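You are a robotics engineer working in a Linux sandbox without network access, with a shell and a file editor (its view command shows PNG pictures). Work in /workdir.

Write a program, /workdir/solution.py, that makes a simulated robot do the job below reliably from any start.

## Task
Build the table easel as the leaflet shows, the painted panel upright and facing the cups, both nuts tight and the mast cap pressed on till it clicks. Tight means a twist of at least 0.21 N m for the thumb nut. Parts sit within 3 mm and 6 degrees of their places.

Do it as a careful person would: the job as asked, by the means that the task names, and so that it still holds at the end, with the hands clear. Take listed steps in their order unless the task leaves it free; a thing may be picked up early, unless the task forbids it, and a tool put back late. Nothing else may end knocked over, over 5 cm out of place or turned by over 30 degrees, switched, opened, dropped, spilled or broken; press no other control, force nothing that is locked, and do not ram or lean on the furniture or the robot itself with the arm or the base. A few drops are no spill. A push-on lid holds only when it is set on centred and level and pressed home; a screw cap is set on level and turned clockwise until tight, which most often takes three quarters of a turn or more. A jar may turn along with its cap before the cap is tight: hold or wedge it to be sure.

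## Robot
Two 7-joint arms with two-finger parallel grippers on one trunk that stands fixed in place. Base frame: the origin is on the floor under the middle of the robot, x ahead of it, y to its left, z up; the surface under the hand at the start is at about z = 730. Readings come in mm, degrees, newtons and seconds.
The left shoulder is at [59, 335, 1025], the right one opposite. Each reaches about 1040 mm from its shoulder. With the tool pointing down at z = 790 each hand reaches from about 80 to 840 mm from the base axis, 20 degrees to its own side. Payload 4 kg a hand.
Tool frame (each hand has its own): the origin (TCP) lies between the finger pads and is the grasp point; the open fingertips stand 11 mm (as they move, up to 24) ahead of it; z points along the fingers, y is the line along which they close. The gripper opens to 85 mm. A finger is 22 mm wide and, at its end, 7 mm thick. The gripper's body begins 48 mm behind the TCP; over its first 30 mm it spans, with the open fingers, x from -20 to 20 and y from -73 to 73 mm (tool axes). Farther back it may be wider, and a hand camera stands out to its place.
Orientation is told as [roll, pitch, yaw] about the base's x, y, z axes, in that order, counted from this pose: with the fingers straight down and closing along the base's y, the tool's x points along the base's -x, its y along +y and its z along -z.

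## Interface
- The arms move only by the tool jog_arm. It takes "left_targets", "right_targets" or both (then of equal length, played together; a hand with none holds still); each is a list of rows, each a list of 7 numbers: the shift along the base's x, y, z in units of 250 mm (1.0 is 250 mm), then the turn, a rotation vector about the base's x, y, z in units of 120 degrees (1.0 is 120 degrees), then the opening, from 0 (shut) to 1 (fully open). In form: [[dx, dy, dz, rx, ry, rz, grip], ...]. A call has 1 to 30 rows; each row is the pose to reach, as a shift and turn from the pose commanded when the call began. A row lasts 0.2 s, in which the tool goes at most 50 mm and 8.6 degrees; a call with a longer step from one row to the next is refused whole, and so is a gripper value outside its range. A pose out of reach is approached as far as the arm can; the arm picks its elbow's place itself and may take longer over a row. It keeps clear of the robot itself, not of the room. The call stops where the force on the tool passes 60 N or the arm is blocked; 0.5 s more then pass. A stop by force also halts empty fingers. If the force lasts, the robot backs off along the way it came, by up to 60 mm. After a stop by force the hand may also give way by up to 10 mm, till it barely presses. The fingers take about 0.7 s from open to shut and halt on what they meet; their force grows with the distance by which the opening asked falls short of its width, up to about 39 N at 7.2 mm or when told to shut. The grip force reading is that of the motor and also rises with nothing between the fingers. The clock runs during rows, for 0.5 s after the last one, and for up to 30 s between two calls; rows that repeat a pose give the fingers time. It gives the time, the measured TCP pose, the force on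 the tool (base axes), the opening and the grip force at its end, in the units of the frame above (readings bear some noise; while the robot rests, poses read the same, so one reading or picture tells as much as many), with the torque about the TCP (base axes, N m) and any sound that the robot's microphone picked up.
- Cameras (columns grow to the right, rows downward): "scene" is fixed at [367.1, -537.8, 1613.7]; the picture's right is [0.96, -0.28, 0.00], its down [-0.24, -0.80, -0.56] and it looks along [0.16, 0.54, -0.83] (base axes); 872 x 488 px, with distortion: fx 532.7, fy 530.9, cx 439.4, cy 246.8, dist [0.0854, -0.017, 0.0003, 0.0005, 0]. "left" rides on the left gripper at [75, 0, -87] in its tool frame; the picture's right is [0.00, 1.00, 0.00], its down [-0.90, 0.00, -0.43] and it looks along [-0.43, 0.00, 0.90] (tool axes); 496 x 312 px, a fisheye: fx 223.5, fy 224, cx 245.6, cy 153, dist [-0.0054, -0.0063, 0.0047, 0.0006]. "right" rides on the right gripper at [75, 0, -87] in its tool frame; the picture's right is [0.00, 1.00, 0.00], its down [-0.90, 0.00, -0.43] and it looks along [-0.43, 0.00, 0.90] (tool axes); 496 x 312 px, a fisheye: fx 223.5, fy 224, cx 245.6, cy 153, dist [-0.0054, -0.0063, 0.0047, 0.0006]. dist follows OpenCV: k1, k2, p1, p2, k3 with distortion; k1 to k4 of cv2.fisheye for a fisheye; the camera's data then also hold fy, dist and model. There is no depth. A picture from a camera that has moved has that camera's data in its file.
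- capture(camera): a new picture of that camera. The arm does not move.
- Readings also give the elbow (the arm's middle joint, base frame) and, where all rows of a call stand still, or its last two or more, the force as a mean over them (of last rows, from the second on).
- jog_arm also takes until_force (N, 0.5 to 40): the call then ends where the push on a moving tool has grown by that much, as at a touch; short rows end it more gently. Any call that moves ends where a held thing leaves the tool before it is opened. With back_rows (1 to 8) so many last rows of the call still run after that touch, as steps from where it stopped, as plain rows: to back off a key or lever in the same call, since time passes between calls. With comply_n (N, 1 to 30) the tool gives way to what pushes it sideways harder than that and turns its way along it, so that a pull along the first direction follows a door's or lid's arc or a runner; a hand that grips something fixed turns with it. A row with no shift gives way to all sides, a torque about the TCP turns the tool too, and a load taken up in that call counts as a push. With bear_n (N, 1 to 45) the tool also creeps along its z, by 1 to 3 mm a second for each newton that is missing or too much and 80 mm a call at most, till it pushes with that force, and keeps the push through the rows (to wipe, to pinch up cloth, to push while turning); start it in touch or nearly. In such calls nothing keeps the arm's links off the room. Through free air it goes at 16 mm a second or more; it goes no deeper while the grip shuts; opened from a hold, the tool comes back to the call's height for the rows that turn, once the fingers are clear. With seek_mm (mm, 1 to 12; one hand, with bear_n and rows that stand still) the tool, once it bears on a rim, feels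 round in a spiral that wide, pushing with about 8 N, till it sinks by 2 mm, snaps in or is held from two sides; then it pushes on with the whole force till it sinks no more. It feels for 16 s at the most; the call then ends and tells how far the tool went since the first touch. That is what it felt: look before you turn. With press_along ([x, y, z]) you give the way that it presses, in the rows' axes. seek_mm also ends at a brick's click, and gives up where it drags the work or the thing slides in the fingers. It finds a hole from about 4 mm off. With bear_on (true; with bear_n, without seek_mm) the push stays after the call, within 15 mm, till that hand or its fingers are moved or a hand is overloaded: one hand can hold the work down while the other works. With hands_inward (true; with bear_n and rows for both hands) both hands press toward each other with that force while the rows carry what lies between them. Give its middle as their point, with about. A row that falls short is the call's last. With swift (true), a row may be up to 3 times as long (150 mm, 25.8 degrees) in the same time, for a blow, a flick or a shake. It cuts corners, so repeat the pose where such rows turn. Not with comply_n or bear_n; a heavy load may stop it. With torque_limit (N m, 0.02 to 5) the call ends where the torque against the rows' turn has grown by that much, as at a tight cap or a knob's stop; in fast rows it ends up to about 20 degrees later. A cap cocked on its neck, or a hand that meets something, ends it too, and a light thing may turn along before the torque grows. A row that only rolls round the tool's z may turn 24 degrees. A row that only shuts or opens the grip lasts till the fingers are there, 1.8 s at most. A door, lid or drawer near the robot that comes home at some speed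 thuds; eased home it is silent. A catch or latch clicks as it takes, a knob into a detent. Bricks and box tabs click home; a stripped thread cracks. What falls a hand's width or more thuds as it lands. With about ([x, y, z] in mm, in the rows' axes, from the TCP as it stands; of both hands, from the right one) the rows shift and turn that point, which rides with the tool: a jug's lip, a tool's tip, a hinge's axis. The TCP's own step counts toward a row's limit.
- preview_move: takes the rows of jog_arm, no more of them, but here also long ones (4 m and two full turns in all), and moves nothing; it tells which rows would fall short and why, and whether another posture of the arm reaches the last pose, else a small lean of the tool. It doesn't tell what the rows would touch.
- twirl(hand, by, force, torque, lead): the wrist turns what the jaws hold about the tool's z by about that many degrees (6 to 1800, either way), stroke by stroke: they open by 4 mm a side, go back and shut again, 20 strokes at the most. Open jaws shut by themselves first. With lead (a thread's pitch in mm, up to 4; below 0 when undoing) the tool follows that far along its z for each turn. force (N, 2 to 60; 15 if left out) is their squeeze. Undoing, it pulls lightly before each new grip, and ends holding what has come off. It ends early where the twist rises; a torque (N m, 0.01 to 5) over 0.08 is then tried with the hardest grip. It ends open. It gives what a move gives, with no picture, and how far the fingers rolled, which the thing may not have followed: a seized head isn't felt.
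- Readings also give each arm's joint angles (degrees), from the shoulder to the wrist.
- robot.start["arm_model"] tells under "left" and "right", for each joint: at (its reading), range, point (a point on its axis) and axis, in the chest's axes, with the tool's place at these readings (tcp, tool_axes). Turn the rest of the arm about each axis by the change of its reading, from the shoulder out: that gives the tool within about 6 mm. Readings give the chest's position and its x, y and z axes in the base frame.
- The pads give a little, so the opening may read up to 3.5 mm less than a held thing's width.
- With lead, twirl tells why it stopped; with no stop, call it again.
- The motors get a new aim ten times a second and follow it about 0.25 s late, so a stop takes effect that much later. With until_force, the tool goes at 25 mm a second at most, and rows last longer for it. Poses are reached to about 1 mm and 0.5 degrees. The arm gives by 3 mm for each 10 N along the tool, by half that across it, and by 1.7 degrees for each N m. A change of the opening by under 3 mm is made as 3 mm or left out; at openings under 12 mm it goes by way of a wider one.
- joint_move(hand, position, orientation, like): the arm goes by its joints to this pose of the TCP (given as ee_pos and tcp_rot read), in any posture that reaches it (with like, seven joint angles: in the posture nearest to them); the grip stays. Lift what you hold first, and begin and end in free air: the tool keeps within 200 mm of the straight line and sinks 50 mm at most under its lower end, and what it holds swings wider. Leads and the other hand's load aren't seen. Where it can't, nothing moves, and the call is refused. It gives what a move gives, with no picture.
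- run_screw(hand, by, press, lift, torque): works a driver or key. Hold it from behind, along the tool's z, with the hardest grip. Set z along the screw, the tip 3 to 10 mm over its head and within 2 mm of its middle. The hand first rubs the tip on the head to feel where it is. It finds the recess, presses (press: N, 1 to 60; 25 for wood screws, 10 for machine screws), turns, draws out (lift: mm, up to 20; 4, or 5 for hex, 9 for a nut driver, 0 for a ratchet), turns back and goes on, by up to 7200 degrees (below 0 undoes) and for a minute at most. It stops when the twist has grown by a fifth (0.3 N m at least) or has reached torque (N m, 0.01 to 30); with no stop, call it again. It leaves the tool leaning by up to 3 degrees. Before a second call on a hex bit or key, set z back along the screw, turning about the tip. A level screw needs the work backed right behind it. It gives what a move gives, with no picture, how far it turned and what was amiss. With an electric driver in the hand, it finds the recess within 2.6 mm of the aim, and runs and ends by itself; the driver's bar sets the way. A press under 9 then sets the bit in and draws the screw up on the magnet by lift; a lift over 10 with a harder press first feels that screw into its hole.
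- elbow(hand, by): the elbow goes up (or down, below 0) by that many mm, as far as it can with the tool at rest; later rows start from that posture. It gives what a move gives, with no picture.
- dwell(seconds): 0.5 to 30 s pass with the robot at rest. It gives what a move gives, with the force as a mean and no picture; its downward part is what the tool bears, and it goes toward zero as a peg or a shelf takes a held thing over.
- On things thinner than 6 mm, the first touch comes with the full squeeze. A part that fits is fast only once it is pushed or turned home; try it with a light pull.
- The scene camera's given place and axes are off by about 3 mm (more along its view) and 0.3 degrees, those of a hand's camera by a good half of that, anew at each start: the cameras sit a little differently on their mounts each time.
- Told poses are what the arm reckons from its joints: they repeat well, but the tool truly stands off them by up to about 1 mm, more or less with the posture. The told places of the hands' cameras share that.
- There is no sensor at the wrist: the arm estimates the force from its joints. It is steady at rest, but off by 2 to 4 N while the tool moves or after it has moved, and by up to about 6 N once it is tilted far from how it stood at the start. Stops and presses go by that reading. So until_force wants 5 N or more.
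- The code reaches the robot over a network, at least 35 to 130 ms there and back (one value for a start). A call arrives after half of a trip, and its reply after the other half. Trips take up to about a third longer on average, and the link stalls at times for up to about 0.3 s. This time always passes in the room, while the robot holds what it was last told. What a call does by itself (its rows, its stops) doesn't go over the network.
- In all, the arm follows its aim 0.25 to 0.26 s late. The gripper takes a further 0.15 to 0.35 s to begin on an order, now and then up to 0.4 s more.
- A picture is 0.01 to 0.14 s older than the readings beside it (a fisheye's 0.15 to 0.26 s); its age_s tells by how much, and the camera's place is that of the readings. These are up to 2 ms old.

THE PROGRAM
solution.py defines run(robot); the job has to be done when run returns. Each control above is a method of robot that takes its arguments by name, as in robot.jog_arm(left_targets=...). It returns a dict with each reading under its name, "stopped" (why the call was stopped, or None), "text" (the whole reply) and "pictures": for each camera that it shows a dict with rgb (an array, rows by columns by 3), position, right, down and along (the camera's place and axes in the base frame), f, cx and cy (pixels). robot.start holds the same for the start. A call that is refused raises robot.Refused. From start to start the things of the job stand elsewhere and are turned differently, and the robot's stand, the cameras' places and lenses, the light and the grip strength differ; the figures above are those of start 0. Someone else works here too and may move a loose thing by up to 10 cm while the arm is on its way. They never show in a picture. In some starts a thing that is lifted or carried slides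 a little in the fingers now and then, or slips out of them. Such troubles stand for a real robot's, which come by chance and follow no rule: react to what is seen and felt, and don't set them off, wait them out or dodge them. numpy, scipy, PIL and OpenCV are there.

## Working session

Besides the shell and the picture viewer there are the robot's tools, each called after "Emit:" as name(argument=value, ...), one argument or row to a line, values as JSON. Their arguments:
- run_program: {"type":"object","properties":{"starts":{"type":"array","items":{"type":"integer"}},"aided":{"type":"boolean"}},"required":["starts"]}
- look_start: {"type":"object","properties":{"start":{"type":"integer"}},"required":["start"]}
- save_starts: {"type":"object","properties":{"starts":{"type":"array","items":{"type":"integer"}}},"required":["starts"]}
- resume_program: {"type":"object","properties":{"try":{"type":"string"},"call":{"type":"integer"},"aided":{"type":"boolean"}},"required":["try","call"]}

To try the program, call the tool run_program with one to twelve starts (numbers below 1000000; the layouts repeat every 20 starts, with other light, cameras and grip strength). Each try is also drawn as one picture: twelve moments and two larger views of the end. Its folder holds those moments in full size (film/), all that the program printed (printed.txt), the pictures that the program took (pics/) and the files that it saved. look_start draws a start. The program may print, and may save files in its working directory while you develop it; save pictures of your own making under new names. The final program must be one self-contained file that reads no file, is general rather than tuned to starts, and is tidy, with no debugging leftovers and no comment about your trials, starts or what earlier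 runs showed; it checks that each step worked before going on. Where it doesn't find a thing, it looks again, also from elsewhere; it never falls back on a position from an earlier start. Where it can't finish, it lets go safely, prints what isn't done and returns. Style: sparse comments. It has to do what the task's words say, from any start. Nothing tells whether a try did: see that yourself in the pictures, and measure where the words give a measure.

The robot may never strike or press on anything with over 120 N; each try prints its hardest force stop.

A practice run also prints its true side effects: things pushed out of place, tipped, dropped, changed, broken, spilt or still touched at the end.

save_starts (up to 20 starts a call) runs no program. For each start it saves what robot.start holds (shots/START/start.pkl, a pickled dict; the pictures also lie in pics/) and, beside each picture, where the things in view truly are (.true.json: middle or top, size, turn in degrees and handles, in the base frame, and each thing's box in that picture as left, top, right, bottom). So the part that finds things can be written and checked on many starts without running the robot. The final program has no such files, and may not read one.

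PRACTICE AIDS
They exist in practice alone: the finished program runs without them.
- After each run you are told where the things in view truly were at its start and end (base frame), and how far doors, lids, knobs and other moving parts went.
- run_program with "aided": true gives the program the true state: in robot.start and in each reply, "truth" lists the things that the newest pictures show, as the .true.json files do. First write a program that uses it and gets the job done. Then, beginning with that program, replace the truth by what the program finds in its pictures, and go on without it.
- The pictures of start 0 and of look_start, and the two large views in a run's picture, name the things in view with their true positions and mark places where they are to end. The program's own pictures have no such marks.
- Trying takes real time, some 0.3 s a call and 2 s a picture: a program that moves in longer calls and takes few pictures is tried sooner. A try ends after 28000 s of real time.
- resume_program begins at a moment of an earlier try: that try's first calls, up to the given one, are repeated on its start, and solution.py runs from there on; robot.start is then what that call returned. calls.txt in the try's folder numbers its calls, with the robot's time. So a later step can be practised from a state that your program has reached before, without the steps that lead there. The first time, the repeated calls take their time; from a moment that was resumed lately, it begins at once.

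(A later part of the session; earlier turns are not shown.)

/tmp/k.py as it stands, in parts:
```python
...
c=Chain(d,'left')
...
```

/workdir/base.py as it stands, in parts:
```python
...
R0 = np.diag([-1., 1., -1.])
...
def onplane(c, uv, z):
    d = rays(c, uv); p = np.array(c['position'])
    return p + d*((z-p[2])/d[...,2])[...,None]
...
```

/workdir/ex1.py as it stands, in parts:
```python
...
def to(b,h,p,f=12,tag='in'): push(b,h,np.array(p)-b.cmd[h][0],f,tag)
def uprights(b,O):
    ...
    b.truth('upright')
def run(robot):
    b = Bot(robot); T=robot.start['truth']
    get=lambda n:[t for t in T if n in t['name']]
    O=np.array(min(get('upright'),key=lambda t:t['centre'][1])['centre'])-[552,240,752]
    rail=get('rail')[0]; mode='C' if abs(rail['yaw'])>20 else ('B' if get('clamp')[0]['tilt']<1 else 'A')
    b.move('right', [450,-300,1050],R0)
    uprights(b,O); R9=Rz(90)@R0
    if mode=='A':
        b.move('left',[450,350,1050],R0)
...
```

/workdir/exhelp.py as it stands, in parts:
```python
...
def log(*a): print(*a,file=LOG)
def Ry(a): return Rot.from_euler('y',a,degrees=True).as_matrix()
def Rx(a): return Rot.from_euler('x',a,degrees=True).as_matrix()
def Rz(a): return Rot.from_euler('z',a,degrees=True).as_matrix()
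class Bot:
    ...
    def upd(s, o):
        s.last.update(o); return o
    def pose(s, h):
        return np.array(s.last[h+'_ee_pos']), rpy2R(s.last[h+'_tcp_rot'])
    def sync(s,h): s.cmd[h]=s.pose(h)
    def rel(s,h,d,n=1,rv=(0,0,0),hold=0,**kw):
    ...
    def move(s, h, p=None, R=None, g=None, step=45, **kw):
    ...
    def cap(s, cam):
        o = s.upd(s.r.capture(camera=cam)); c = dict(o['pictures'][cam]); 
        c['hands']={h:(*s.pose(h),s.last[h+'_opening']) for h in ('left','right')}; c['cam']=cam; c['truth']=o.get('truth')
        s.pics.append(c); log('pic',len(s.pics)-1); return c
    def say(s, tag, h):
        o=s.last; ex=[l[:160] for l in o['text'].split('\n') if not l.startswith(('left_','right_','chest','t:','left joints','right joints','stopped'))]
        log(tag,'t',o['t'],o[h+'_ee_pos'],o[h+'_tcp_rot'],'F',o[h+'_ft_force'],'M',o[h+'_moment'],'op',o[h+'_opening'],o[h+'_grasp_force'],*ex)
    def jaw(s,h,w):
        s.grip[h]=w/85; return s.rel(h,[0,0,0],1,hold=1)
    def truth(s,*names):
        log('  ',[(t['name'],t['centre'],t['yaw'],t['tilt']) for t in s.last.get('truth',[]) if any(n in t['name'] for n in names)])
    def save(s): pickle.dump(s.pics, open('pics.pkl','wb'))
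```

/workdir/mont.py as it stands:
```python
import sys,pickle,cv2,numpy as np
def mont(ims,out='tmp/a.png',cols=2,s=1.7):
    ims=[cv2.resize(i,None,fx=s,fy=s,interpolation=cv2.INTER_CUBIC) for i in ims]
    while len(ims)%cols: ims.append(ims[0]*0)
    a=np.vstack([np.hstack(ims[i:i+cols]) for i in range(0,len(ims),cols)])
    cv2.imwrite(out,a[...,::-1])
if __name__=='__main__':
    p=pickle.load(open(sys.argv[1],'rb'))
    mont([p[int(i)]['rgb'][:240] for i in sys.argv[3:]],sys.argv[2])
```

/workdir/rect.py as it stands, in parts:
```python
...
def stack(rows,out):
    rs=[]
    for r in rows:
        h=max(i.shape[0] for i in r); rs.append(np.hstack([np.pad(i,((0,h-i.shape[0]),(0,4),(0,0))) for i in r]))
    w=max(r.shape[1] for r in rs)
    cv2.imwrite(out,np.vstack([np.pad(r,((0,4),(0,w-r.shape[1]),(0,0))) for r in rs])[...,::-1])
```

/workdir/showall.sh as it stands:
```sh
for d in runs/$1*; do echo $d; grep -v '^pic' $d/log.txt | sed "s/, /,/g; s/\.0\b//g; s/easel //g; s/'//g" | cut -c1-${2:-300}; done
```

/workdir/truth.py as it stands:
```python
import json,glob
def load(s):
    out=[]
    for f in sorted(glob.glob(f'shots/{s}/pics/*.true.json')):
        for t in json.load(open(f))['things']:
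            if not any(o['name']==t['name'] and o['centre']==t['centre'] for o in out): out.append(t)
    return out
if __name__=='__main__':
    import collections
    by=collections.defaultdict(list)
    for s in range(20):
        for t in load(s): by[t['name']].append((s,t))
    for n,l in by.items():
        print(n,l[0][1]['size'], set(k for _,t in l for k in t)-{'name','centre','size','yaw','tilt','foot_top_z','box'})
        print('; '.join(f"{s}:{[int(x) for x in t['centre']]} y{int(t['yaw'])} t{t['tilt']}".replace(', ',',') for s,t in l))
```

```bash
cd /workdir && python mont.py runs/010_start5/pics.pkl tmp/a.png 0 1 2 3 4 5 6 7 && python mont.py runs/004_start1/pics.pkl tmp/b.png 0 2 4 6 8 10 12 14 && ./showall.sh 010 200 | head -70
```

```text
runs/010_start12
in t 13.8 [542.1,-34.8,868.5] [-0.1,-50.2,0.3] F [-0.2,-0.3,8.4] M [0.04,0.24,0.31] op 20 20.5
in t 33.1 [542,145.8,868] [0.1,-50.1,-0.1] F [0.5,-0.8,8.1] M [-0.12,0.31,0.38] op 20 20.5
   [(upright,[560,-35,850],-90,0),(upright,[560,145,850],-90,0)]
rail t 43.5 [490.2,359.4,768.1] [0.1,-0.1,-0.2] F [1.6,-0.1,2.2] M [0.07,0.06,0.1] op 25.9 20.1
STOP ow 7 (left hand): the force on the tool changed by as much
in t 51.8 [560,54.3,967.8] [0,-0.1,89.5] F [0.5,0.1,2] M [-0.19,-0.1,0.05] op 25.9 21.2
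   [(upright,[560,-36,850],-90,1),(upright,[560,146,850],-90,0),(cross rail,[560,52,953],90,6)]
   [(upright,[560,-36,850],-90,1),(upright,[560,145,850],-90,0),(cross rail,[560,51,952],90,6)]
STOP ow 3 (right hand): the force on the tool changed by as muc
in t 67.3 [559.7,-33.5,979.3] [-0.1,-0.3,-0.2] F [-0.1,-0.4,0.4] M [0.08,0.02,0] op 21.9 20.8
   [(thick washer,[560,-35,955],-90,5),(thick washer,[365,-185,752],-90,0)]
nut t 76.6 [501.7,-233.5,766.3] [-0.1,0,-90] F [1,-0.7,-1.2] M [0.17,0.19,0.17] op 28.1 21.2
   [(thumb nut,[418,-52,749],-5,0),(thumb nut,[560,-35,967],148,0)]
STOP ow 3 (right hand): the force on the tool changed by as muc
in t 82.2 [559.4,-34.8,981] [-0.2,0.1,-90] F [-1.6,0,-0.8] M [-0.09,-0.22,0.08] op 28.1 21.1
   [(thumb nut,[418,-52,749],-5,0),(thumb nut,[560,-35,963],148,0)]
twirl t 104.5 [559.3,-34.3,980.3] [0.2,0,90.2] F [-0.8,0.3,0.4] M [-0.02,-0.09,0.23] op 42.1 0 fingers rolled: 360 strokes: 3
None
   [(upright,[560,-38,850],-90,2),(upright,[560,143,850],-90,1),(thumb nut,[418,-52,749],-5,0),(thumb nut,[560,-32,961],152,20)]
twirl t 138.2 [560,-35.3,978.9] [-0.3,0.2,-139.9] F [0.1,-0.7,0.9] M [-0.04,0.02,0.17] op 0 15.1 heard: thud fingers rolled: 230 strokes: 2
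the grip shut on nothing
   [(upright,[557,-39,851],-90,3),(upright,[560,143,850],-90,1),(thumb nut,[418,-52,749],-5,0),(thumb nut,[597,-36,782],-65,90)]
   [(upright,[557,-39,851],-90,3),(upright,[560,143,850],-90,1),(thumb nut,[418,-52,749],-5,0),(thumb nut,[597,-36,782],-65,90)]
runs/010_start5
STOP ow 5 (left hand): the force on the tool changed by as much
in t 13.6 [542.8,-35.2,886.9] [0,-50.2,0.2] F [-1.5,2.9,-0.9] M [-0.35,-0.12,-0.61] op 20.1 38.7
in t 30 [541.8,145.3,868.9] [0.3,-50.1,-0.5] F [-4.6,4.6,8.4] M [-0.31,0.02,-0.46] op 20.1 39.1
   [(upright,[560,-35,850],-90,0),(upright,[560,145,850],-90,0)]
rail t 41.8 [622,451.2,767.7] [-0.1,0.3,133.1] F [-1.2,2.7,-1.2] M [-0.63,-0.34,-0.11] op 26 38.8
in t 49.8 [560.9,55.1,939.5] [-0.1,0.1,89.8] F [-1.5,1.1,3.6] M [-0.5,-0.01,0.05] op 26 38.8
   [(upright,[560,-35,850],-90,0),(upright,[561,145,850],-90,0),(cross rail,[561,55,925],-91,0)]
   [(upright,[560,-35,850],-90,0),(upright,[560,145,850],-90,0),(cross rail,[561,55,925],-90,0)]
mast t 59.5 [435.6,427,770.2] [-0.3,30.1,0.1] F [-1.5,0.7,-2.4] M [-0.2,0.01,0.01] op 22 38.6
   [(short mast,[561,55,984],-90,0)]
in t 68.9 [540.1,55.2,982.2] [-0.6,-60.3,0.5] F [-1.8,4.4,7.4] M [-0.38,0.18,-0.45] op 22 38.5
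   [(short mast,[561,55,958],-90,0)]
   [(short mast,[561,55,958],-90,0)]
cap [348.92199172 354.20516203 755.        ] [269 115   9  11  99]
cap t 80.2 [349,354.3,773.9] [0,0.2,0] F [-2.9,0.1,2.4] M [-0.35,-0.29,0.03] op 21.7 39.1
STOP ow 6 (left hand): the force on the tool changed by as much
in t 88.6 [560.1,54.4,1024.1] [-0.1,-0.1,0] F [-1.4,1.4,-0.7] M [-0.26,-0.16,0.03] op 21.7 38.7 heard: snap
None [heard]
STOP ow 4 (left hand): the force on the tool changed by as much
in t 89.9 [559.6,54.6,1023.8] [-0.4,-0.4,0.1] F [-1.2,0.7,0.9] M [-0.09,-0.17,-0.01] op 21.7 39.2
None [heard]
STOP ow 4 (left hand): the force on the tool changed by as much
in t 91.2 [560.1,54.5,1023.9] [-0.3,0.1,0] F [-3.7,0.6,0.6] M [-0.19,-0.51,-0.07] op 21.7 39.3
None [heard]
STOP ow 13 (left hand): the force on the tool changed by as muc
press t 98.2 [560,54.2,1037.5] [0.1,0,0] F [-3.3,-0.2,0.9] M [-0.03,-0.36,-0.28] op 7.1 0.1
press t 99.2 [560,54.8,1036.7] [0,-0.4,0] F [-3.1,1.4,13.4] M [-0.08,-0.29,-0.27] op 7.1 0.8
press t 100.1 [559.6,54.4,1036.4] [-0.1,-0.9,0.1] F [-1.9,3.4,24.6] M [-0.15,-0.17,-0.29] op 8.1 1.9
runs/010_start6
in t 16.5 [542.3,-35.2,868.3] [0,-49.9,0.1] F [-3.1,1,4.4] M [0.1,-0.16,-0.14] op 20 38.3
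in t 34 [542.4,145.1,868.3] [0,-50.2,-0.1] F [-2.1,0.4,3.5] M [-0.02,-0.52,-0.16] op 20 39
   [(upright,[560,-35,850],-90,0),(upright,[560,145,850],-90,0)]
in t 52.3 [530,144.6,820.4] [-0.2,-24.9,0.1] F [-1.6,-0.7,-2.7] M [-0.07,0.04,0.18] op 15.7 38.6
in t 69 [529.4,-35.1,820.4] [-0.1,-25.1,-0.1] F [-2.9,-0.3,-0.9] M [-0.27,-0.05,0.05] op 16 38.8
ledge t 82 [374.6,77.5,765.1] [0.3,-0.2,89.8] F [-0.2,-1,-0.3] M [0.04,-0.19,-0.1] op 49.9 38.6
   [(upright,[560,-35,850],-91,0),(upright,[560,145,850],-90,0),(grooved ledge,[552,55,934],-90,0)]
STOP ow 4 (left hand): the force on the tool changed by as much
in t 88.4 [552.9,76.6,936.6] [0.2,0.1,89.9] F [0.2,-0.8,-1] M [-0.08,0.01,-0.1] op 49.9 38.4
   [(upright,[560,-35,850],-91,0),(upright,[560,145,850],-90,0),(grooved ledge,[553,54,929],-90,0)]
STOP ow 3 (left hand): the force on the tool passed its limit a
SHORT of [553.  77. 840.] [561.7  73.1 894.3]
low t 89.9 [561.7,73.1,894.3] [-2.2,0.9,90.2] F [-1.1,0,-2.3] M [-0.14,-0.13,-0.04] op 59.2 28 stops so far: 1,the hardest at 74 N
STOP ow 4 (left hand): the force on the tool changed by as much
in t 91.3 [560.9,73.9,890.4] [-2.5,1.1,90.2] F [-1,0.1,-0.1] M [-0.09,-0.22,-0.09] op 59.2 28 stops so far: 1,the hardest at 74 N
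   [(upright,[561,-35,850],-90,1),(upright,[564,147,851],-90,3),(dark peg,[560,147,800],-91,88),(dark peg,[558,-34,800],-91,89),(dark peg,[437,-229,750],-90,90),(grooved ledge,[561,59,920],-90,6)]
```

View /workdir/tmp/a.png

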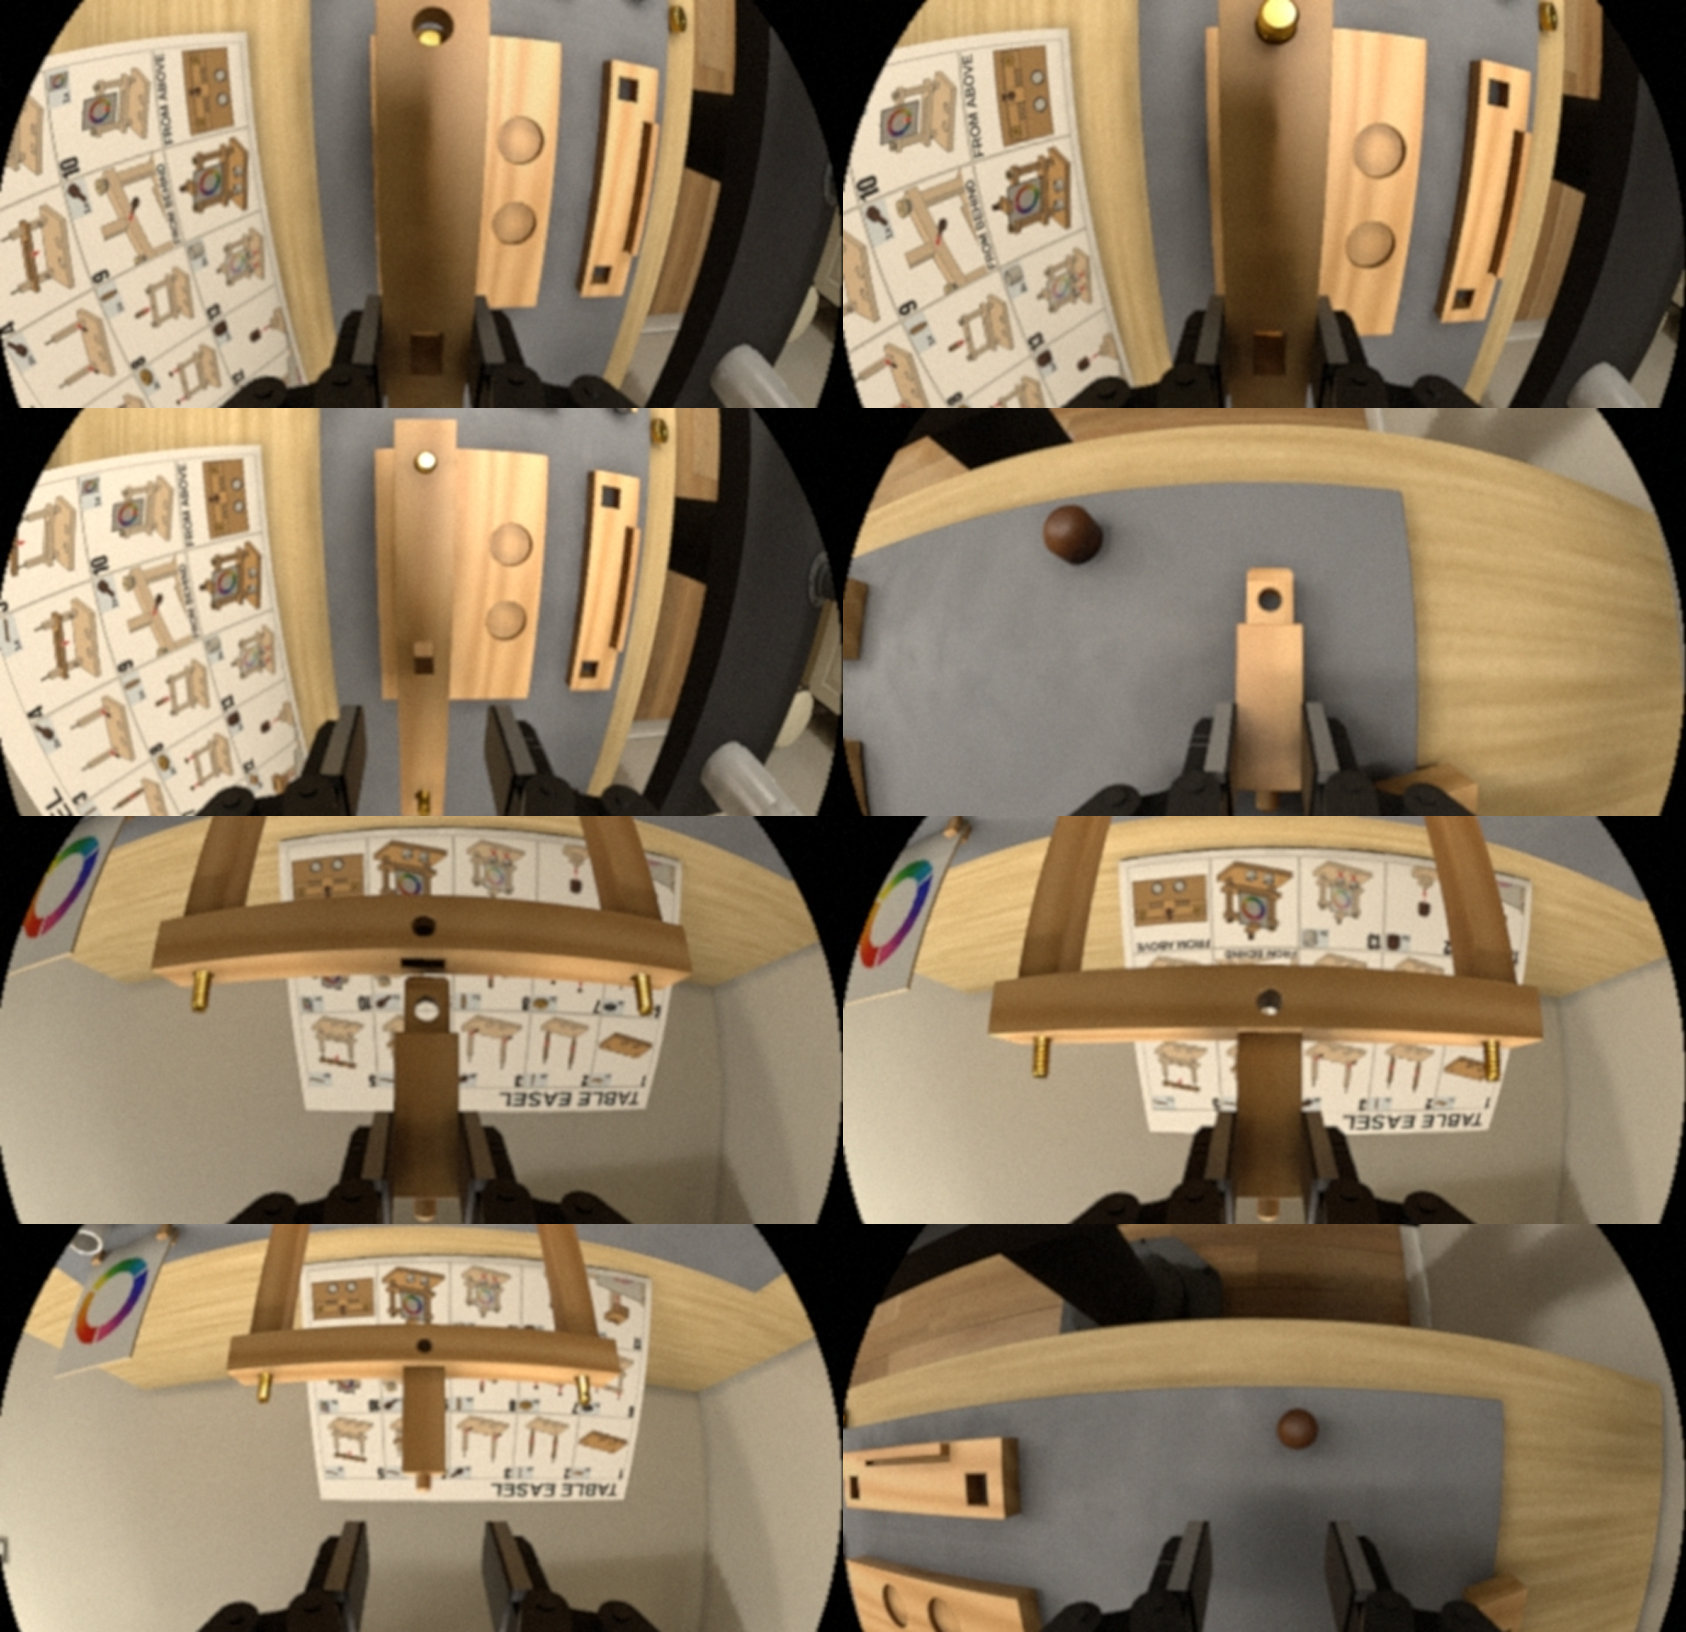

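View /workdir/tmp/b.png

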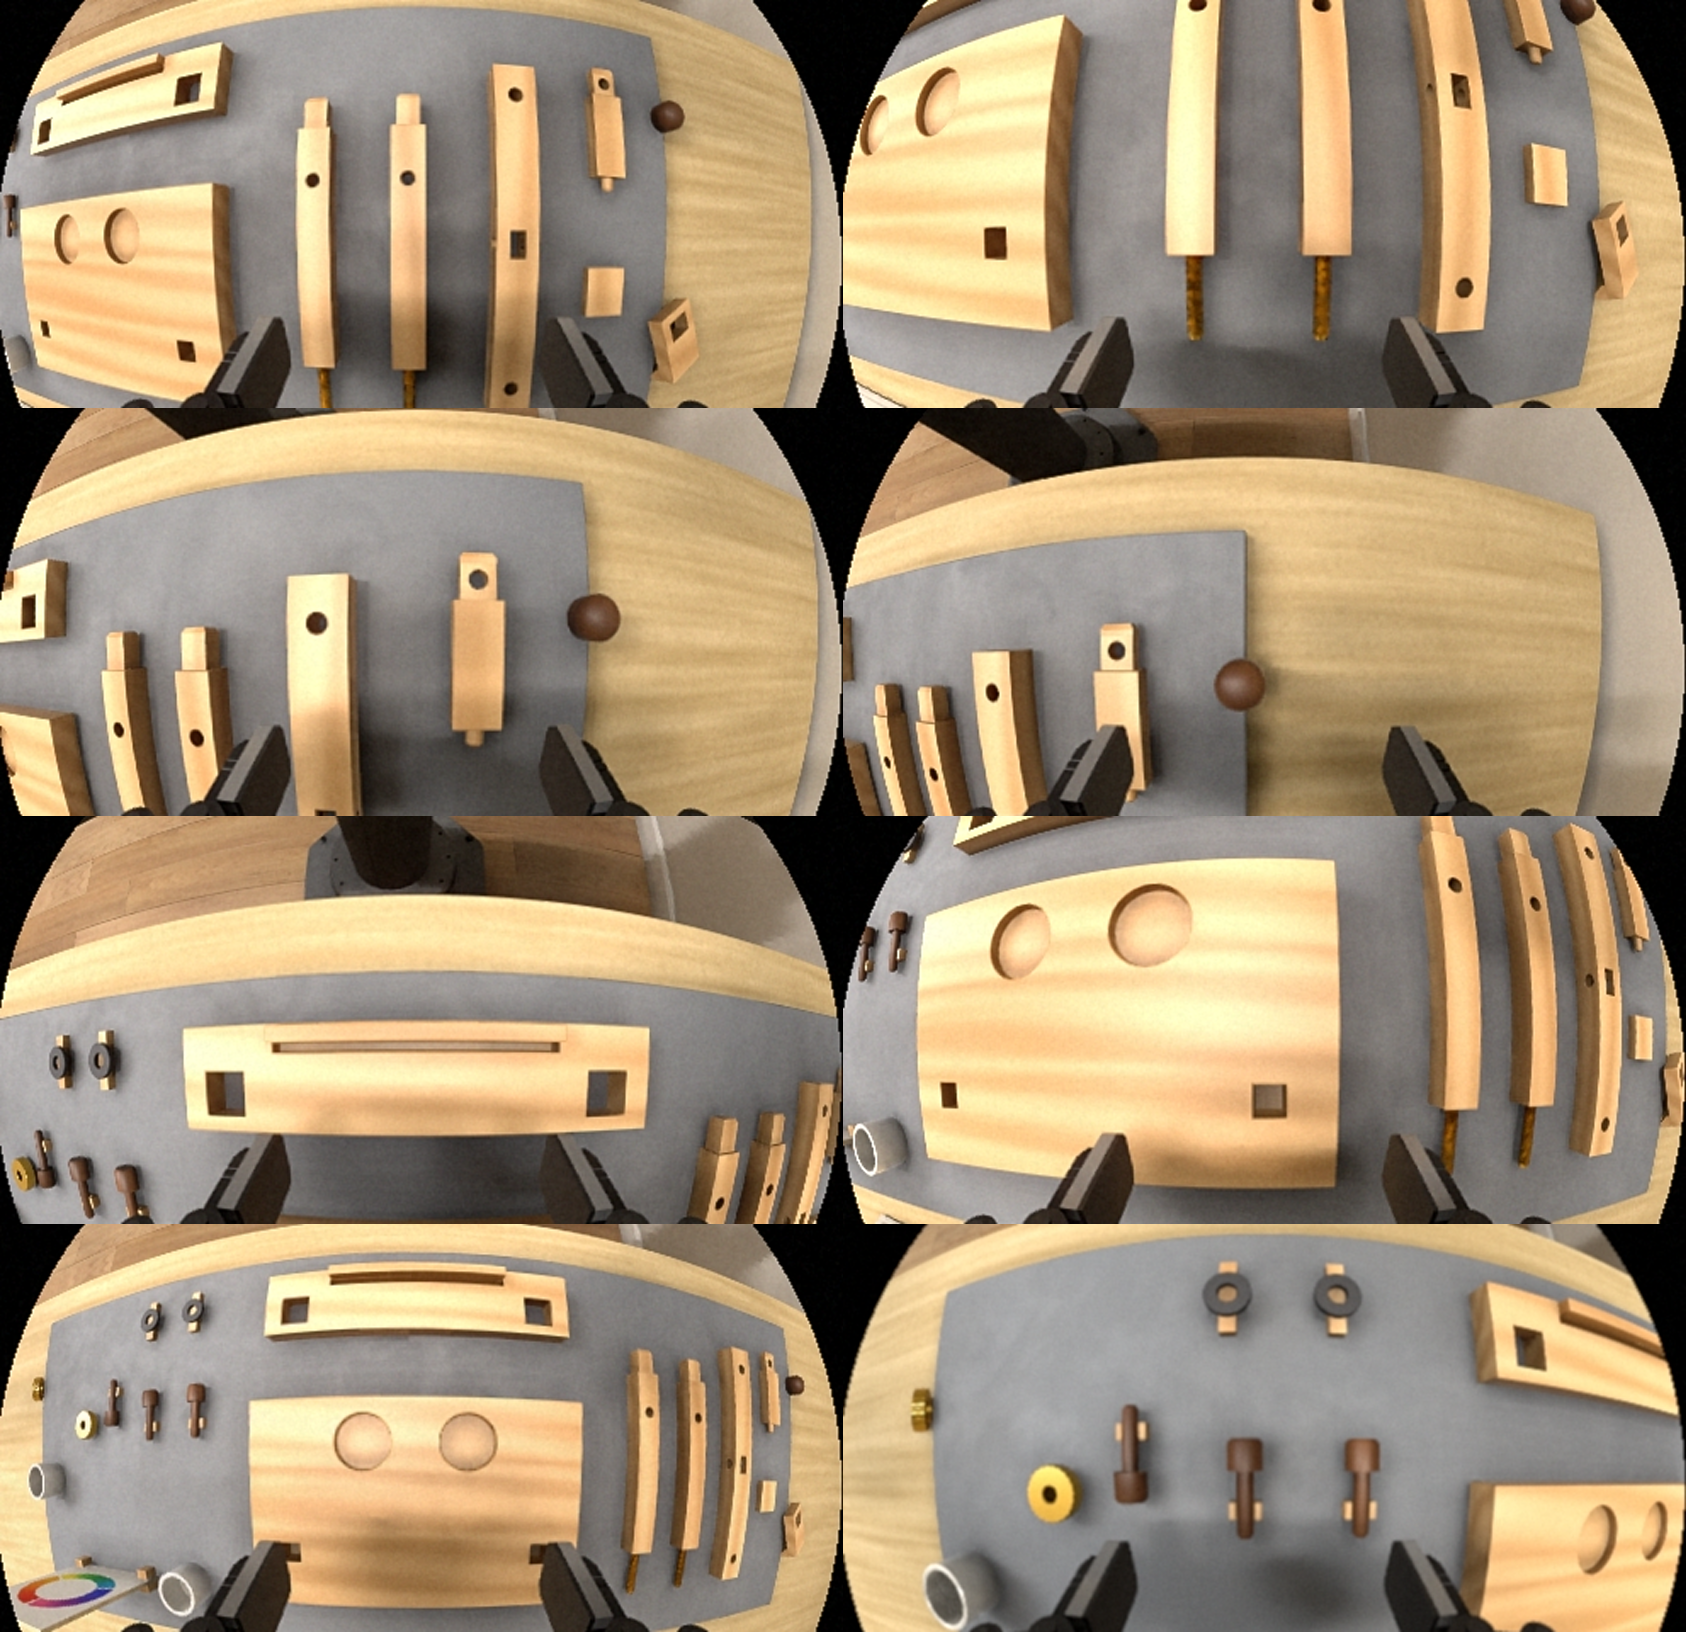

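```bash
cd /workdir
python - <<'E'
import pickle,numpy as np
np.set_printoptions(precision=1,suppress=True,linewidth=170)
for s in [0,1,2,5,9,14]:
    st=pickle.load(open(f'shots/{s}/start.pkl','rb'))
    if s==0:
        print(st.keys())
        for h in ('left','right'):
            m=st['arm_model'][h]; print(np.array(m['range']).T); print(np.array(m['point']).T); print(m['at'],m['tcp'])
    print(s,st['left_ee_pos'],st['left_tcp_rot'],st['right_ee_pos'],st['right_tcp_rot'],st['left_joint angles'],st['right_joint angles'],st['chest position'])
E
python - <<'E'
import sys; sys.path.insert(0,'/workdir')
import os; os.chdir('/workdir')
import pickle,numpy as np
from mont import mont
ims=[]
for s in [0,2,7,9,11,14,16,19]:
    st=pickle.load(open(f'shots/{s}/start.pkl','rb'))
    ims+= [st['pictures']['right']['rgb'][:250],st['pictures']['left']['rgb'][:250]]
mont(ims,'tmp/a.png',4,1.0)
E
```

```text
dict_keys(['stopped', 'text', 't', 'left_ee_pos', 'left_tcp_rot', 'left_ft_force', 'left_moment', 'left_opening', 'left_grasp_force', 'left_joint angles', 'left_elbow', 'right_ee_pos', 'right_tcp_rot', 'right_ft_force', 'right_moment', 'right_opening', 'right_grasp_force', 'right_joint angles', 'right_elbow', 'chest position', 'chest axes', 'pictures', 'arm_model'])
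[[-175. -126. -175.    2. -175. -117. -175.]
 [ 175.  126.  175.  145.  175.  117.  175.]]
[[  60.    59.3  132.9  205.4  391.1  486.4  486. ]
 [ 330.   335.3  351.   354.3  279.5  244.3  244.1]
 [-128.4    0.   196.6  394.1  335.9  305.8  138.3]]
[-7.15, 20.88, -26.11, 87.82, 9.36, 73.6, 159.77] [485.7, 244.1, -3.7]
[[-175. -126. -175.    2. -175. -117. -175.]
 [ 175.  126.  175.  145.  175.  117.  175.]]
[[  60.    58.7  110.3  160.2  330.7  418.9  419. ]
 [-330.  -335.2 -354.8 -362.9 -246.2 -189.5 -189.4]
 [-128.4    0.   203.1  407.4  379.1  364.1  196.6]]
[-14.19, 15.11, -46.29, 87.72, 11.01, 81.81, 147.28] [419.1, -189.4, 54.6]
0 [485.8, 244.1, 1021.1] [0.0, 0.1, 0.1] [419.1, -189.4, 1079.4] [0.0, -0.1, -0.1] [-7.2, 20.9, -26.1, 87.8, 9.4, 73.6, 159.8] [-14.2, 15.1, -46.3, 87.7, 11.0, 81.8, 147.3] [0.1, 0.1, 1024.8]
1 [510.0, 186.6, 993.3] [-0.1, 0.0, 0.1] [493.3, -228.8, 992.0] [0.0, -0.1, 0.0] [-9.0, 31.0, -43.3, 83.6, 21.6, 73.9, 143.8] [-23.9, 33.2, -60.2, 89.0, 29.5, 75.0, 139.9] [-0.1, -0.1, 1024.8]
2 [478.2, 259.1, 1003.0] [0.0, 0.0, -0.1] [452.4, -83.7, 1074.8] [0.0, -0.1, 0.0] [-9.1, 20.2, -25.7, 92.2, 9.2, 69.7, 161.6] [19.7, 22.3, -19.1, 74.6, 7.2, 84.2, 141.8] [0.1, -0.1, 1025.0]
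5 [489.9, 235.0, 1019.5] [0.0, 0.0, 0.1] [499.5, -213.6, 1011.5] [0.0, -0.1, 0.1] [-29.0, 37.0, -72.8, 86.2, 35.5, 82.9, 135.0] [-19.2, 31.5, -55.6, 84.8, 26.2, 77.4, 142.0] [-0.1, 0.0, 1024.8]
9 [453.8, 299.8, 1046.4] [0.1, 0.0, 0.1] [535.8, -89.1, 989.1] [0.0, -0.1, -0.1] [-43.4, 28.0, -73.1, 90.7, 27.0, 81.5, 148.0] [9.6, 36.8, -32.4, 70.8, 19.3, 77.5, 139.1] [0.0, -0.1, 1024.7]
14 [523.0, 145.8, 1019.9] [0.0, -0.3, -0.1] [490.2, -235.5, 1009.8] [0.0, 0.0, 0.0] [1.9, 30.9, -33.9, 75.1, 17.1, 78.7, 144.8] [-26.8, 33.5, -64.8, 87.6, 30.7, 78.4, 139.4] [-0.0, -0.1, 1025.0]
```

View /workdir/tmp/a.png

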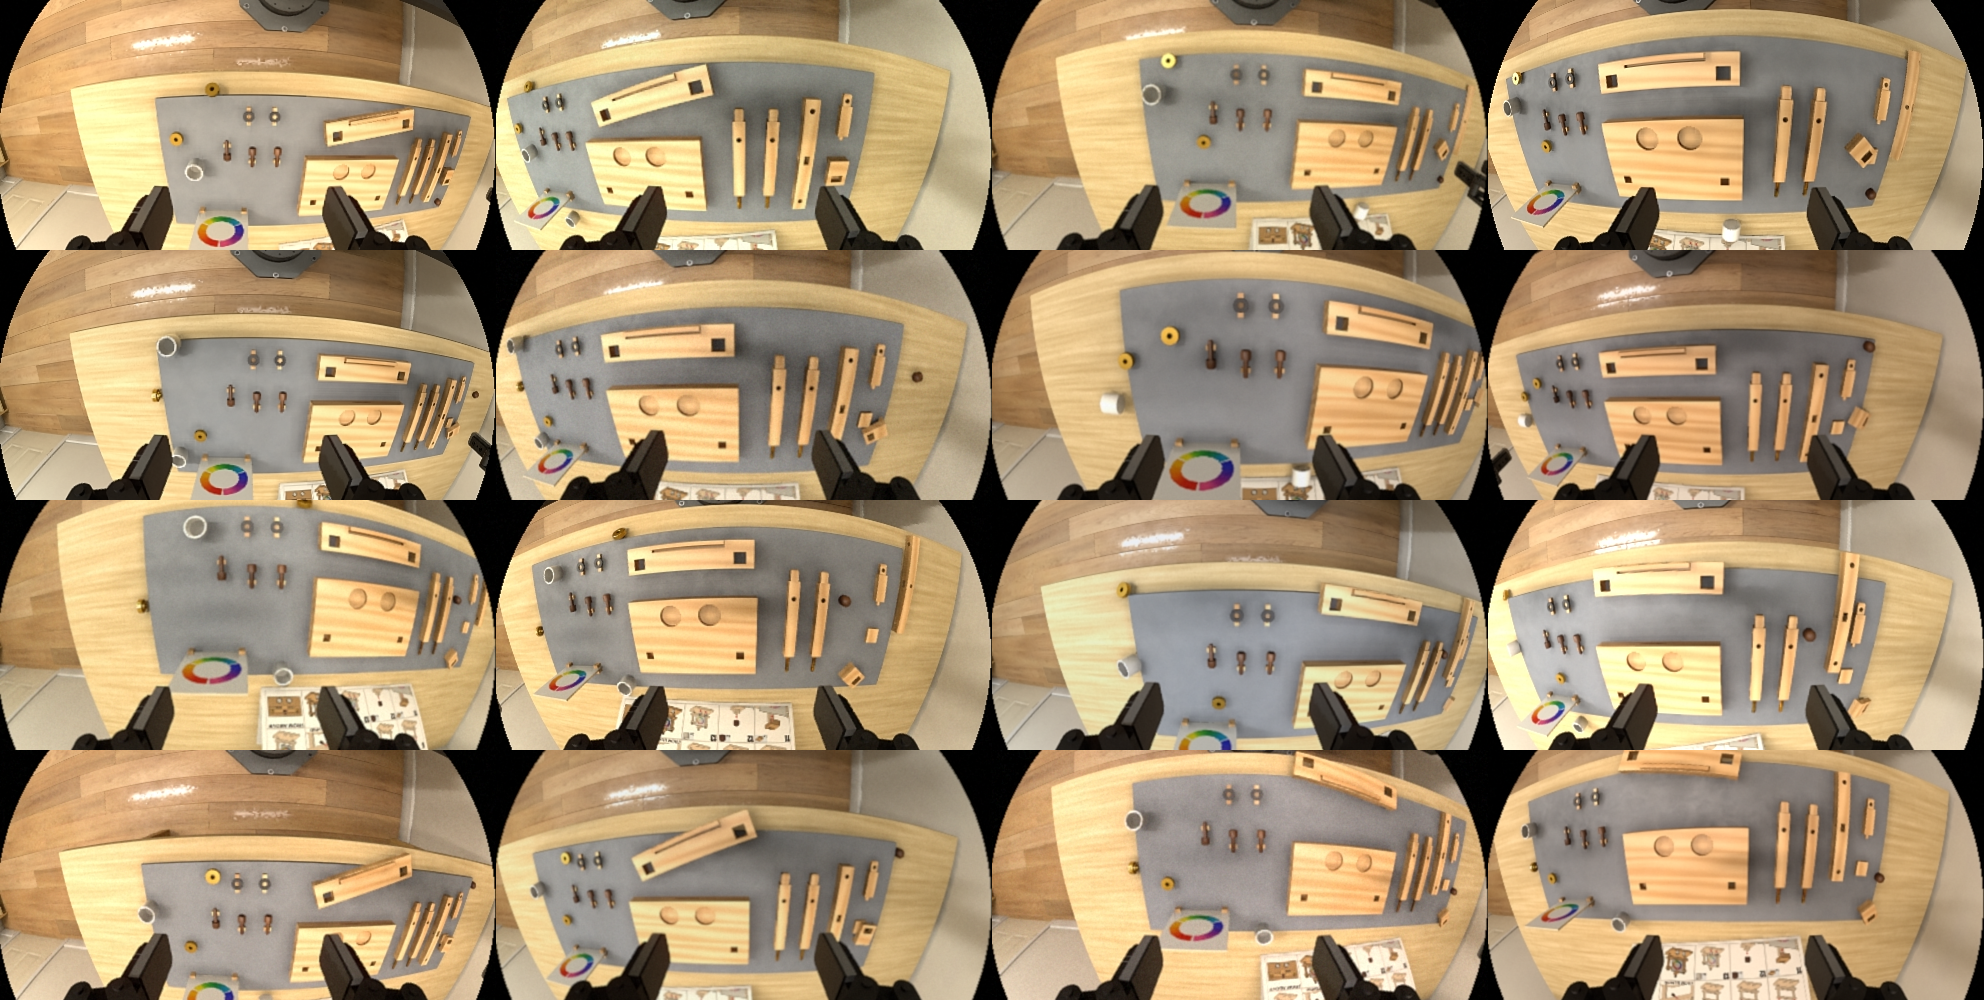

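```bash
cd /workdir && python - <<'E'
import pickle
from truth import load
for s in [3,4,5,6,8,12,13,17,18]:
    st=pickle.load(open(f'shots/{s}/start.pkl','rb'))
    T=load(s); u=min([t for t in T if 'upright' in t['name']],key=lambda t:t['centre'][1])['centre']
    print(s,st['left_ee_pos'],'O',u[0]-552,u[1]-240,[(t['name'].split()[-1],[int(x) for x in t['centre']],int(t['yaw']),int(t['tilt'])) for t in T if any(k in t['name'] for k in('nut','clamp','ledge','cup'))])
E
tail -30 runs/010_start5/calls.txt | cut -c1-200 | head -8
```

```text
3 [537.3, 323.0, 998.2] O -50.0 100.0 [('cup', [471, -177, 759], 151, 0), ('cup', [545, -133, 759], 110, 0), ('ledge', [375, 155, 757], -90, 0), ('clamp', [556, 603, 743], 11, 25), ('nut', [506, -236, 749], 113, 0), ('nut', [326, -106, 749], 88, 0)]
4 [444.1, 118.6, 1070.2] O -100.0 -100.0 [('cup', [364, -457, 759], 58, 0), ('cup', [551, -243, 759], -47, 0), ('ledge', [277, -17, 757], -83, 0), ('clamp', [527, 368, 749], 51, 11), ('nut', [483, -208, 749], 128, 0), ('nut', [462, -418, 749], 12, 0)]
5 [489.9, 235.0, 1019.5] O -50.0 0.0 [('cup', [490, -325, 759], -26, 0), ('cup', [547, -257, 759], 149, 0), ('ledge', [375, 55, 757], -90, 0), ('clamp', [472, 484, 749], -79, 11), ('nut', [314, -119, 740], 74, 29), ('nut', [413, -353, 749], 153, 0)]
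6 [482.6, 250.2, 1044.9] O -50.0 0.0 [('cup', [459, -304, 759], -84, 0), ('cup', [551, -315, 759], -45, 0), ('ledge', [375, 55, 757], -90, 0), ('clamp', [373, 497, 743], -25, 25), ('nut', [390, -273, 749], -95, 0), ('nut', [352, -227, 749], -13, 0)]
8 [509.9, 189.0, 1043.7] O -50.0 -50.0 [('cup', [529, -286, 759], -130, 0), ('cup', [641, 8, 759], -177, 0), ('ledge', [361, -45, 757], 95, 0), ('clamp', [507, 442, 747], 61, 28), ('nut', [480, -349, 749], 179, 0), ('nut', [489, -416, 749], 137, 0)]
12 [433.2, 154.5, 1090.9] O -50.0 0.0 [('cup', [480, -338, 759], 59, 0), ('cup', [654, -212, 759], -149, 0), ('ledge', [325, 79, 757], 80, 0), ('clamp', [518, 427, 753], -90, 0), ('nut', [418, -52, 749], -5, 0), ('nut', [501, -234, 749], 148, 0)]
13 [487.6, 239.4, 1052.9] O 50.0 50.0 [('cup', [570, -321, 759], 31, 0), ('cup', [688, -85, 759], 178, 0), ('ledge', [480, 139, 757], 97, 0), ('clamp', [706, 536, 744], 176, 6), ('nut', [507, -311, 749], 72, 0), ('nut', [428, -267, 749], 116, 0)]
17 [486.1, 242.5, 1059.7] O 50.0 50.0 [('cup', [523, -246, 759], -15, 0), ('cup', [776, -224, 747], 142, 0), ('ledge', [475, 105, 757], -90, 0), ('clamp', [437, 533, 744], -96, 0), ('nut', [454, -315, 749], -164, 0), ('nut', [636, -142, 749], -121, 0)]
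18 [517.5, 344.1, 1004.9] O 0.0 50.0 [('cup', [392, -306, 759], 121, 0), ('cup', [726, -149, 747], 36, 0), ('ledge', [425, 105, 757], -90, 0), ('clamp', [404, 375, 749], 76, 11), ('nut', [366, -117, 742], -17, 52), ('nut', [568, -221, 749], 94, 0)]
43 69.0 s capture
44 71.5 s jog_arm
45 72.4 s jog_arm
46 72.5 s capture
47 75.3 s jog_arm
48 76.8 s jog_arm
49 76.9 s capture
50 78.0 s jog_arm
```

```bash
cd /workdir && python - <<'E'
s=open('ex1.py').read()
head=s[:s.index('def run(robot)')]
open('ex2.py','w').write(head+'''
def show(b,h,gap,y0=40):
    s=1 if h=='left' else -1; o='right' if s>0 else 'left'
    b.move(o,[470,-s*200,980],Rx(s*90)@R0,g=85)
    p=b.cmd[h][0]; b.move(h,[p[0],p[1],960]); b.move(h,[470,s*y0,960],Rx(-s*90)@R0)
    b.move(o,[470,s*(y0-gap),960]); b.cap(o); b.cap(h)
    for R in (Rz(35)@Rx(-s*90),Rz(-35)@Rx(-s*90),Rx(-s*50)):
        b.move(h,None,R@R0); b.rel(h,[0,0,0]); b.cap(o)
    b.move(o,[470,-s*250,980]); b.move(h,None,R0)
def pick(b,h,P,R,w):
    P=np.array(P,float); b.move(h,[P[0],P[1],900],R,g=w); b.move(h,P); b.jaw(h,0); b.say('pick',h)
def put(b,h,P,R,w):
    P=np.array(P,float); b.move(h,[P[0],P[1],930],R); b.move(h,P+[0,0,1]); b.jaw(h,w); b.move(h,[P[0],P[1],900])
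def run(robot):
    b = Bot(robot); T=robot.start['truth']
    get=lambda n:[t for t in T if n in t['name']]
    O=np.array(min(get('upright'),key=lambda t:t['centre'][1])['centre'])-[552,240,752]
    x=robot.start['left_ee_pos'][0]; R9=Rz(90)@R0
    b.move('right', [450,-300,1050],R0)
    if abs(x-433.2)<.3:
        h='left'; P=np.array(get('clamp')[0]['centre'])
        for d,R in (([-20,0,70],R0),([-60,0,40],Ry(-30)@R0),([0,50,50],Rx(-45)@R0),([20,0,70],Ry(20)@R0)):
            b.move(h,P+d,R); b.rel(h,[0,0,0]); b.cap(h)
        pick(b,h,P+[0,0,22],R0,56); show(b,h,85); put(b,h,P+[0,0,22],R0,56)
        b.move(h,[420,400,900],Ry(20)@R0,g=40); b.rel(h,[0,0,0]); c=b.cap(h)
        im=c['rgb'].astype(int); m=((im[...,0]<140)&(im[...,0]>im[...,2]+22)&(im[...,0]>1.35*im[...,1])).astype(np.uint8); m[190:]=0
        vv,uu=np.mgrid[:312,:496]; W=onplane(c,np.stack([uu,vv],-1),750); m[(W[...,0]<300)|(W[...,1]>600)|(W[...,1]<250)]=0
        m=cv2.morphologyEx(m,cv2.MORPH_OPEN,np.ones((7,7))); n,l,st,ce=cv2.connectedComponentsWithStats(m)
        if n>1:
            k=1+np.argmax(st[1:,4]); P=onplane(c,ce[k],755); log('cap',P,st[k])
            for d,R in (([0,0,50],R0),([-25,0,35],Ry(-30)@R0)):
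                b.move(h,P+d,R); b.rel(h,[0,0,0]); b.cap(h)
            pick(b,h,P+[0,0,17],R0,44); show(b,h,85)
    elif abs(x-482.6)<.3:
        h='left'; P=O+[425,55,765]; pick(b,h,P,R9,70)
        b.move(h,P+[0,0,200]); b.move(h,[430,100,960],R0); show(b,h,120,70); b.move(h,[400,55,960],R9); put(b,h,P,R9,70); b.move(h,[450,300,1000],R0)
        h='right'
        P=np.array(get('nut')[0]['centre'])+[0,0,18]; pick(b,h,P,R0,44); show(b,h,85); put(b,h,P,R0,44)
        P=np.array(get('cup')[0]['centre'])+[0,0,20]; pick(b,h,P,R0,54); show(b,h,90); put(b,h,P,R0,54)
    else:
        own=abs(x-489.9)>.3 or robot.start['pictures']['left']['f']!=F5
        rail=get('rail')[0]; uprights(b,O)
        h='left'; P=np.array(rail['centre'])
        b.move(h,P+[0,0,100],Rz(rail['yaw']%180)@R0,g=42); b.move(h,P+[0,0,15]); b.jaw(h,0); b.say('rail',h)
        b.move(h,P+[0,0,247]); b.move(h,O+[610,55,1000],R9); b.move(h,O+[610,55,984]); b.cap(h)
        for d in ([0,0],[1.5,0],[-1.5,0],[0,1.5],[0,-1.5],[1.5,1.5],[-1.5,1.5],[1.5,-1.5],[-1.5,-1.5]):
            b.move(h,O+[610+d[0],55+d[1],984]); to(b,h,O+[610+d[0],55+d[1],936],6)
            if b.pose(h)[0][2]<945: break
        b.jaw(h,42); b.rel(h,np.array([0,0,80]),2); b.truth('rail','upright')
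        b.move(h,[450,350,1050],R0); h='right'
        b.move(h,O+[415,-135,850],R0,g=38); b.move(h,O+[415,-135,773]); b.jaw(h,0)
        b.move(h,O+[450,-135,1000]); b.move(h,O+[610,-35,1000]); b.move(h,O+[610,-35,982]); b.cap(h)
        to(b,h,O+[610,-35,961],5); b.jaw(h,38); b.rel(h,np.array([0,0,50]),2); b.cap(h); b.truth('washer')
        P=np.array(min(get('nut'),key=lambda t:t['centre'][1])['centre'])
        b.move(h,P+[0,0,250]);b.move(h,P+[0,0,100],R0,g=44); b.move(h,P+[0,0,18]); b.jaw(h,0); b.say('nut',h)
        b.move(h,P+[0,0,250]); b.move(h,O+[610,-35,1000]); b.move(h,O+[610,-35,984]); b.cap(h); b.truth('nut')
        to(b,h,O+[610,-35,960],5); b.cap(h); b.truth('nut')
        if not own:
            for i in range(4):
                o=b.upd(robot.twirl(hand=h,by=[360,720,1080,1080][i],force=20,torque=0.3,lead=1.0)); b.say('twirl',h); log(o['stopped']); b.cap(h); b.truth('nut','upright')
                if o['stopped']: break
            b.sync(h); b.grip[h]=0.5
        else:
            for i in range(7):
                n=13; sg=-1
                rows=[[0,0,-1.0*(k+1)/n/250,0,0,sg*23.5*(k+1)/120,0] for k in range(n)]
                o=b.upd(robot.jog_arm(right_targets=rows,torque_limit=0.3)); b.say('turn',h); log(o['stopped'],o['right_joint angles'])
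                if o['stopped']: b.sync(h); break
                b.cmd[h]=(b.cmd[h][0]+[0,0,-1],Rz(sg*23.5*n)@b.cmd[h][1])
                b.jaw(h,36); b.say('open',h)
                rows=[[0,0,0,0,0,-sg*23.5*(k+1)/120,36/85] for k in range(n)]
                o=b.upd(robot.jog_arm(right_targets=rows)); b.cmd[h]=(b.cmd[h][0],Rz(-sg*23.5*n)@b.cmd[h][1]); b.say('back',h)
                b.cap(h); b.truth('nut'); b.jaw(h,0); b.say('shut',h)
            b.jaw(h,40)
        b.rel(h,np.array([0,0,60]),2); b.cap(h); b.truth('nut','upright')
    b.save()
''')
import pickle
open('ex2.py','a').write('F5=%r\n'%pickle.load(open('shots/5/start.pkl','rb'))['pictures']['left']['f'])
E
cat base.py exhelp.py ex2.py > solution.py; tail -1 solution.py
```

```text
F5=223.5
```

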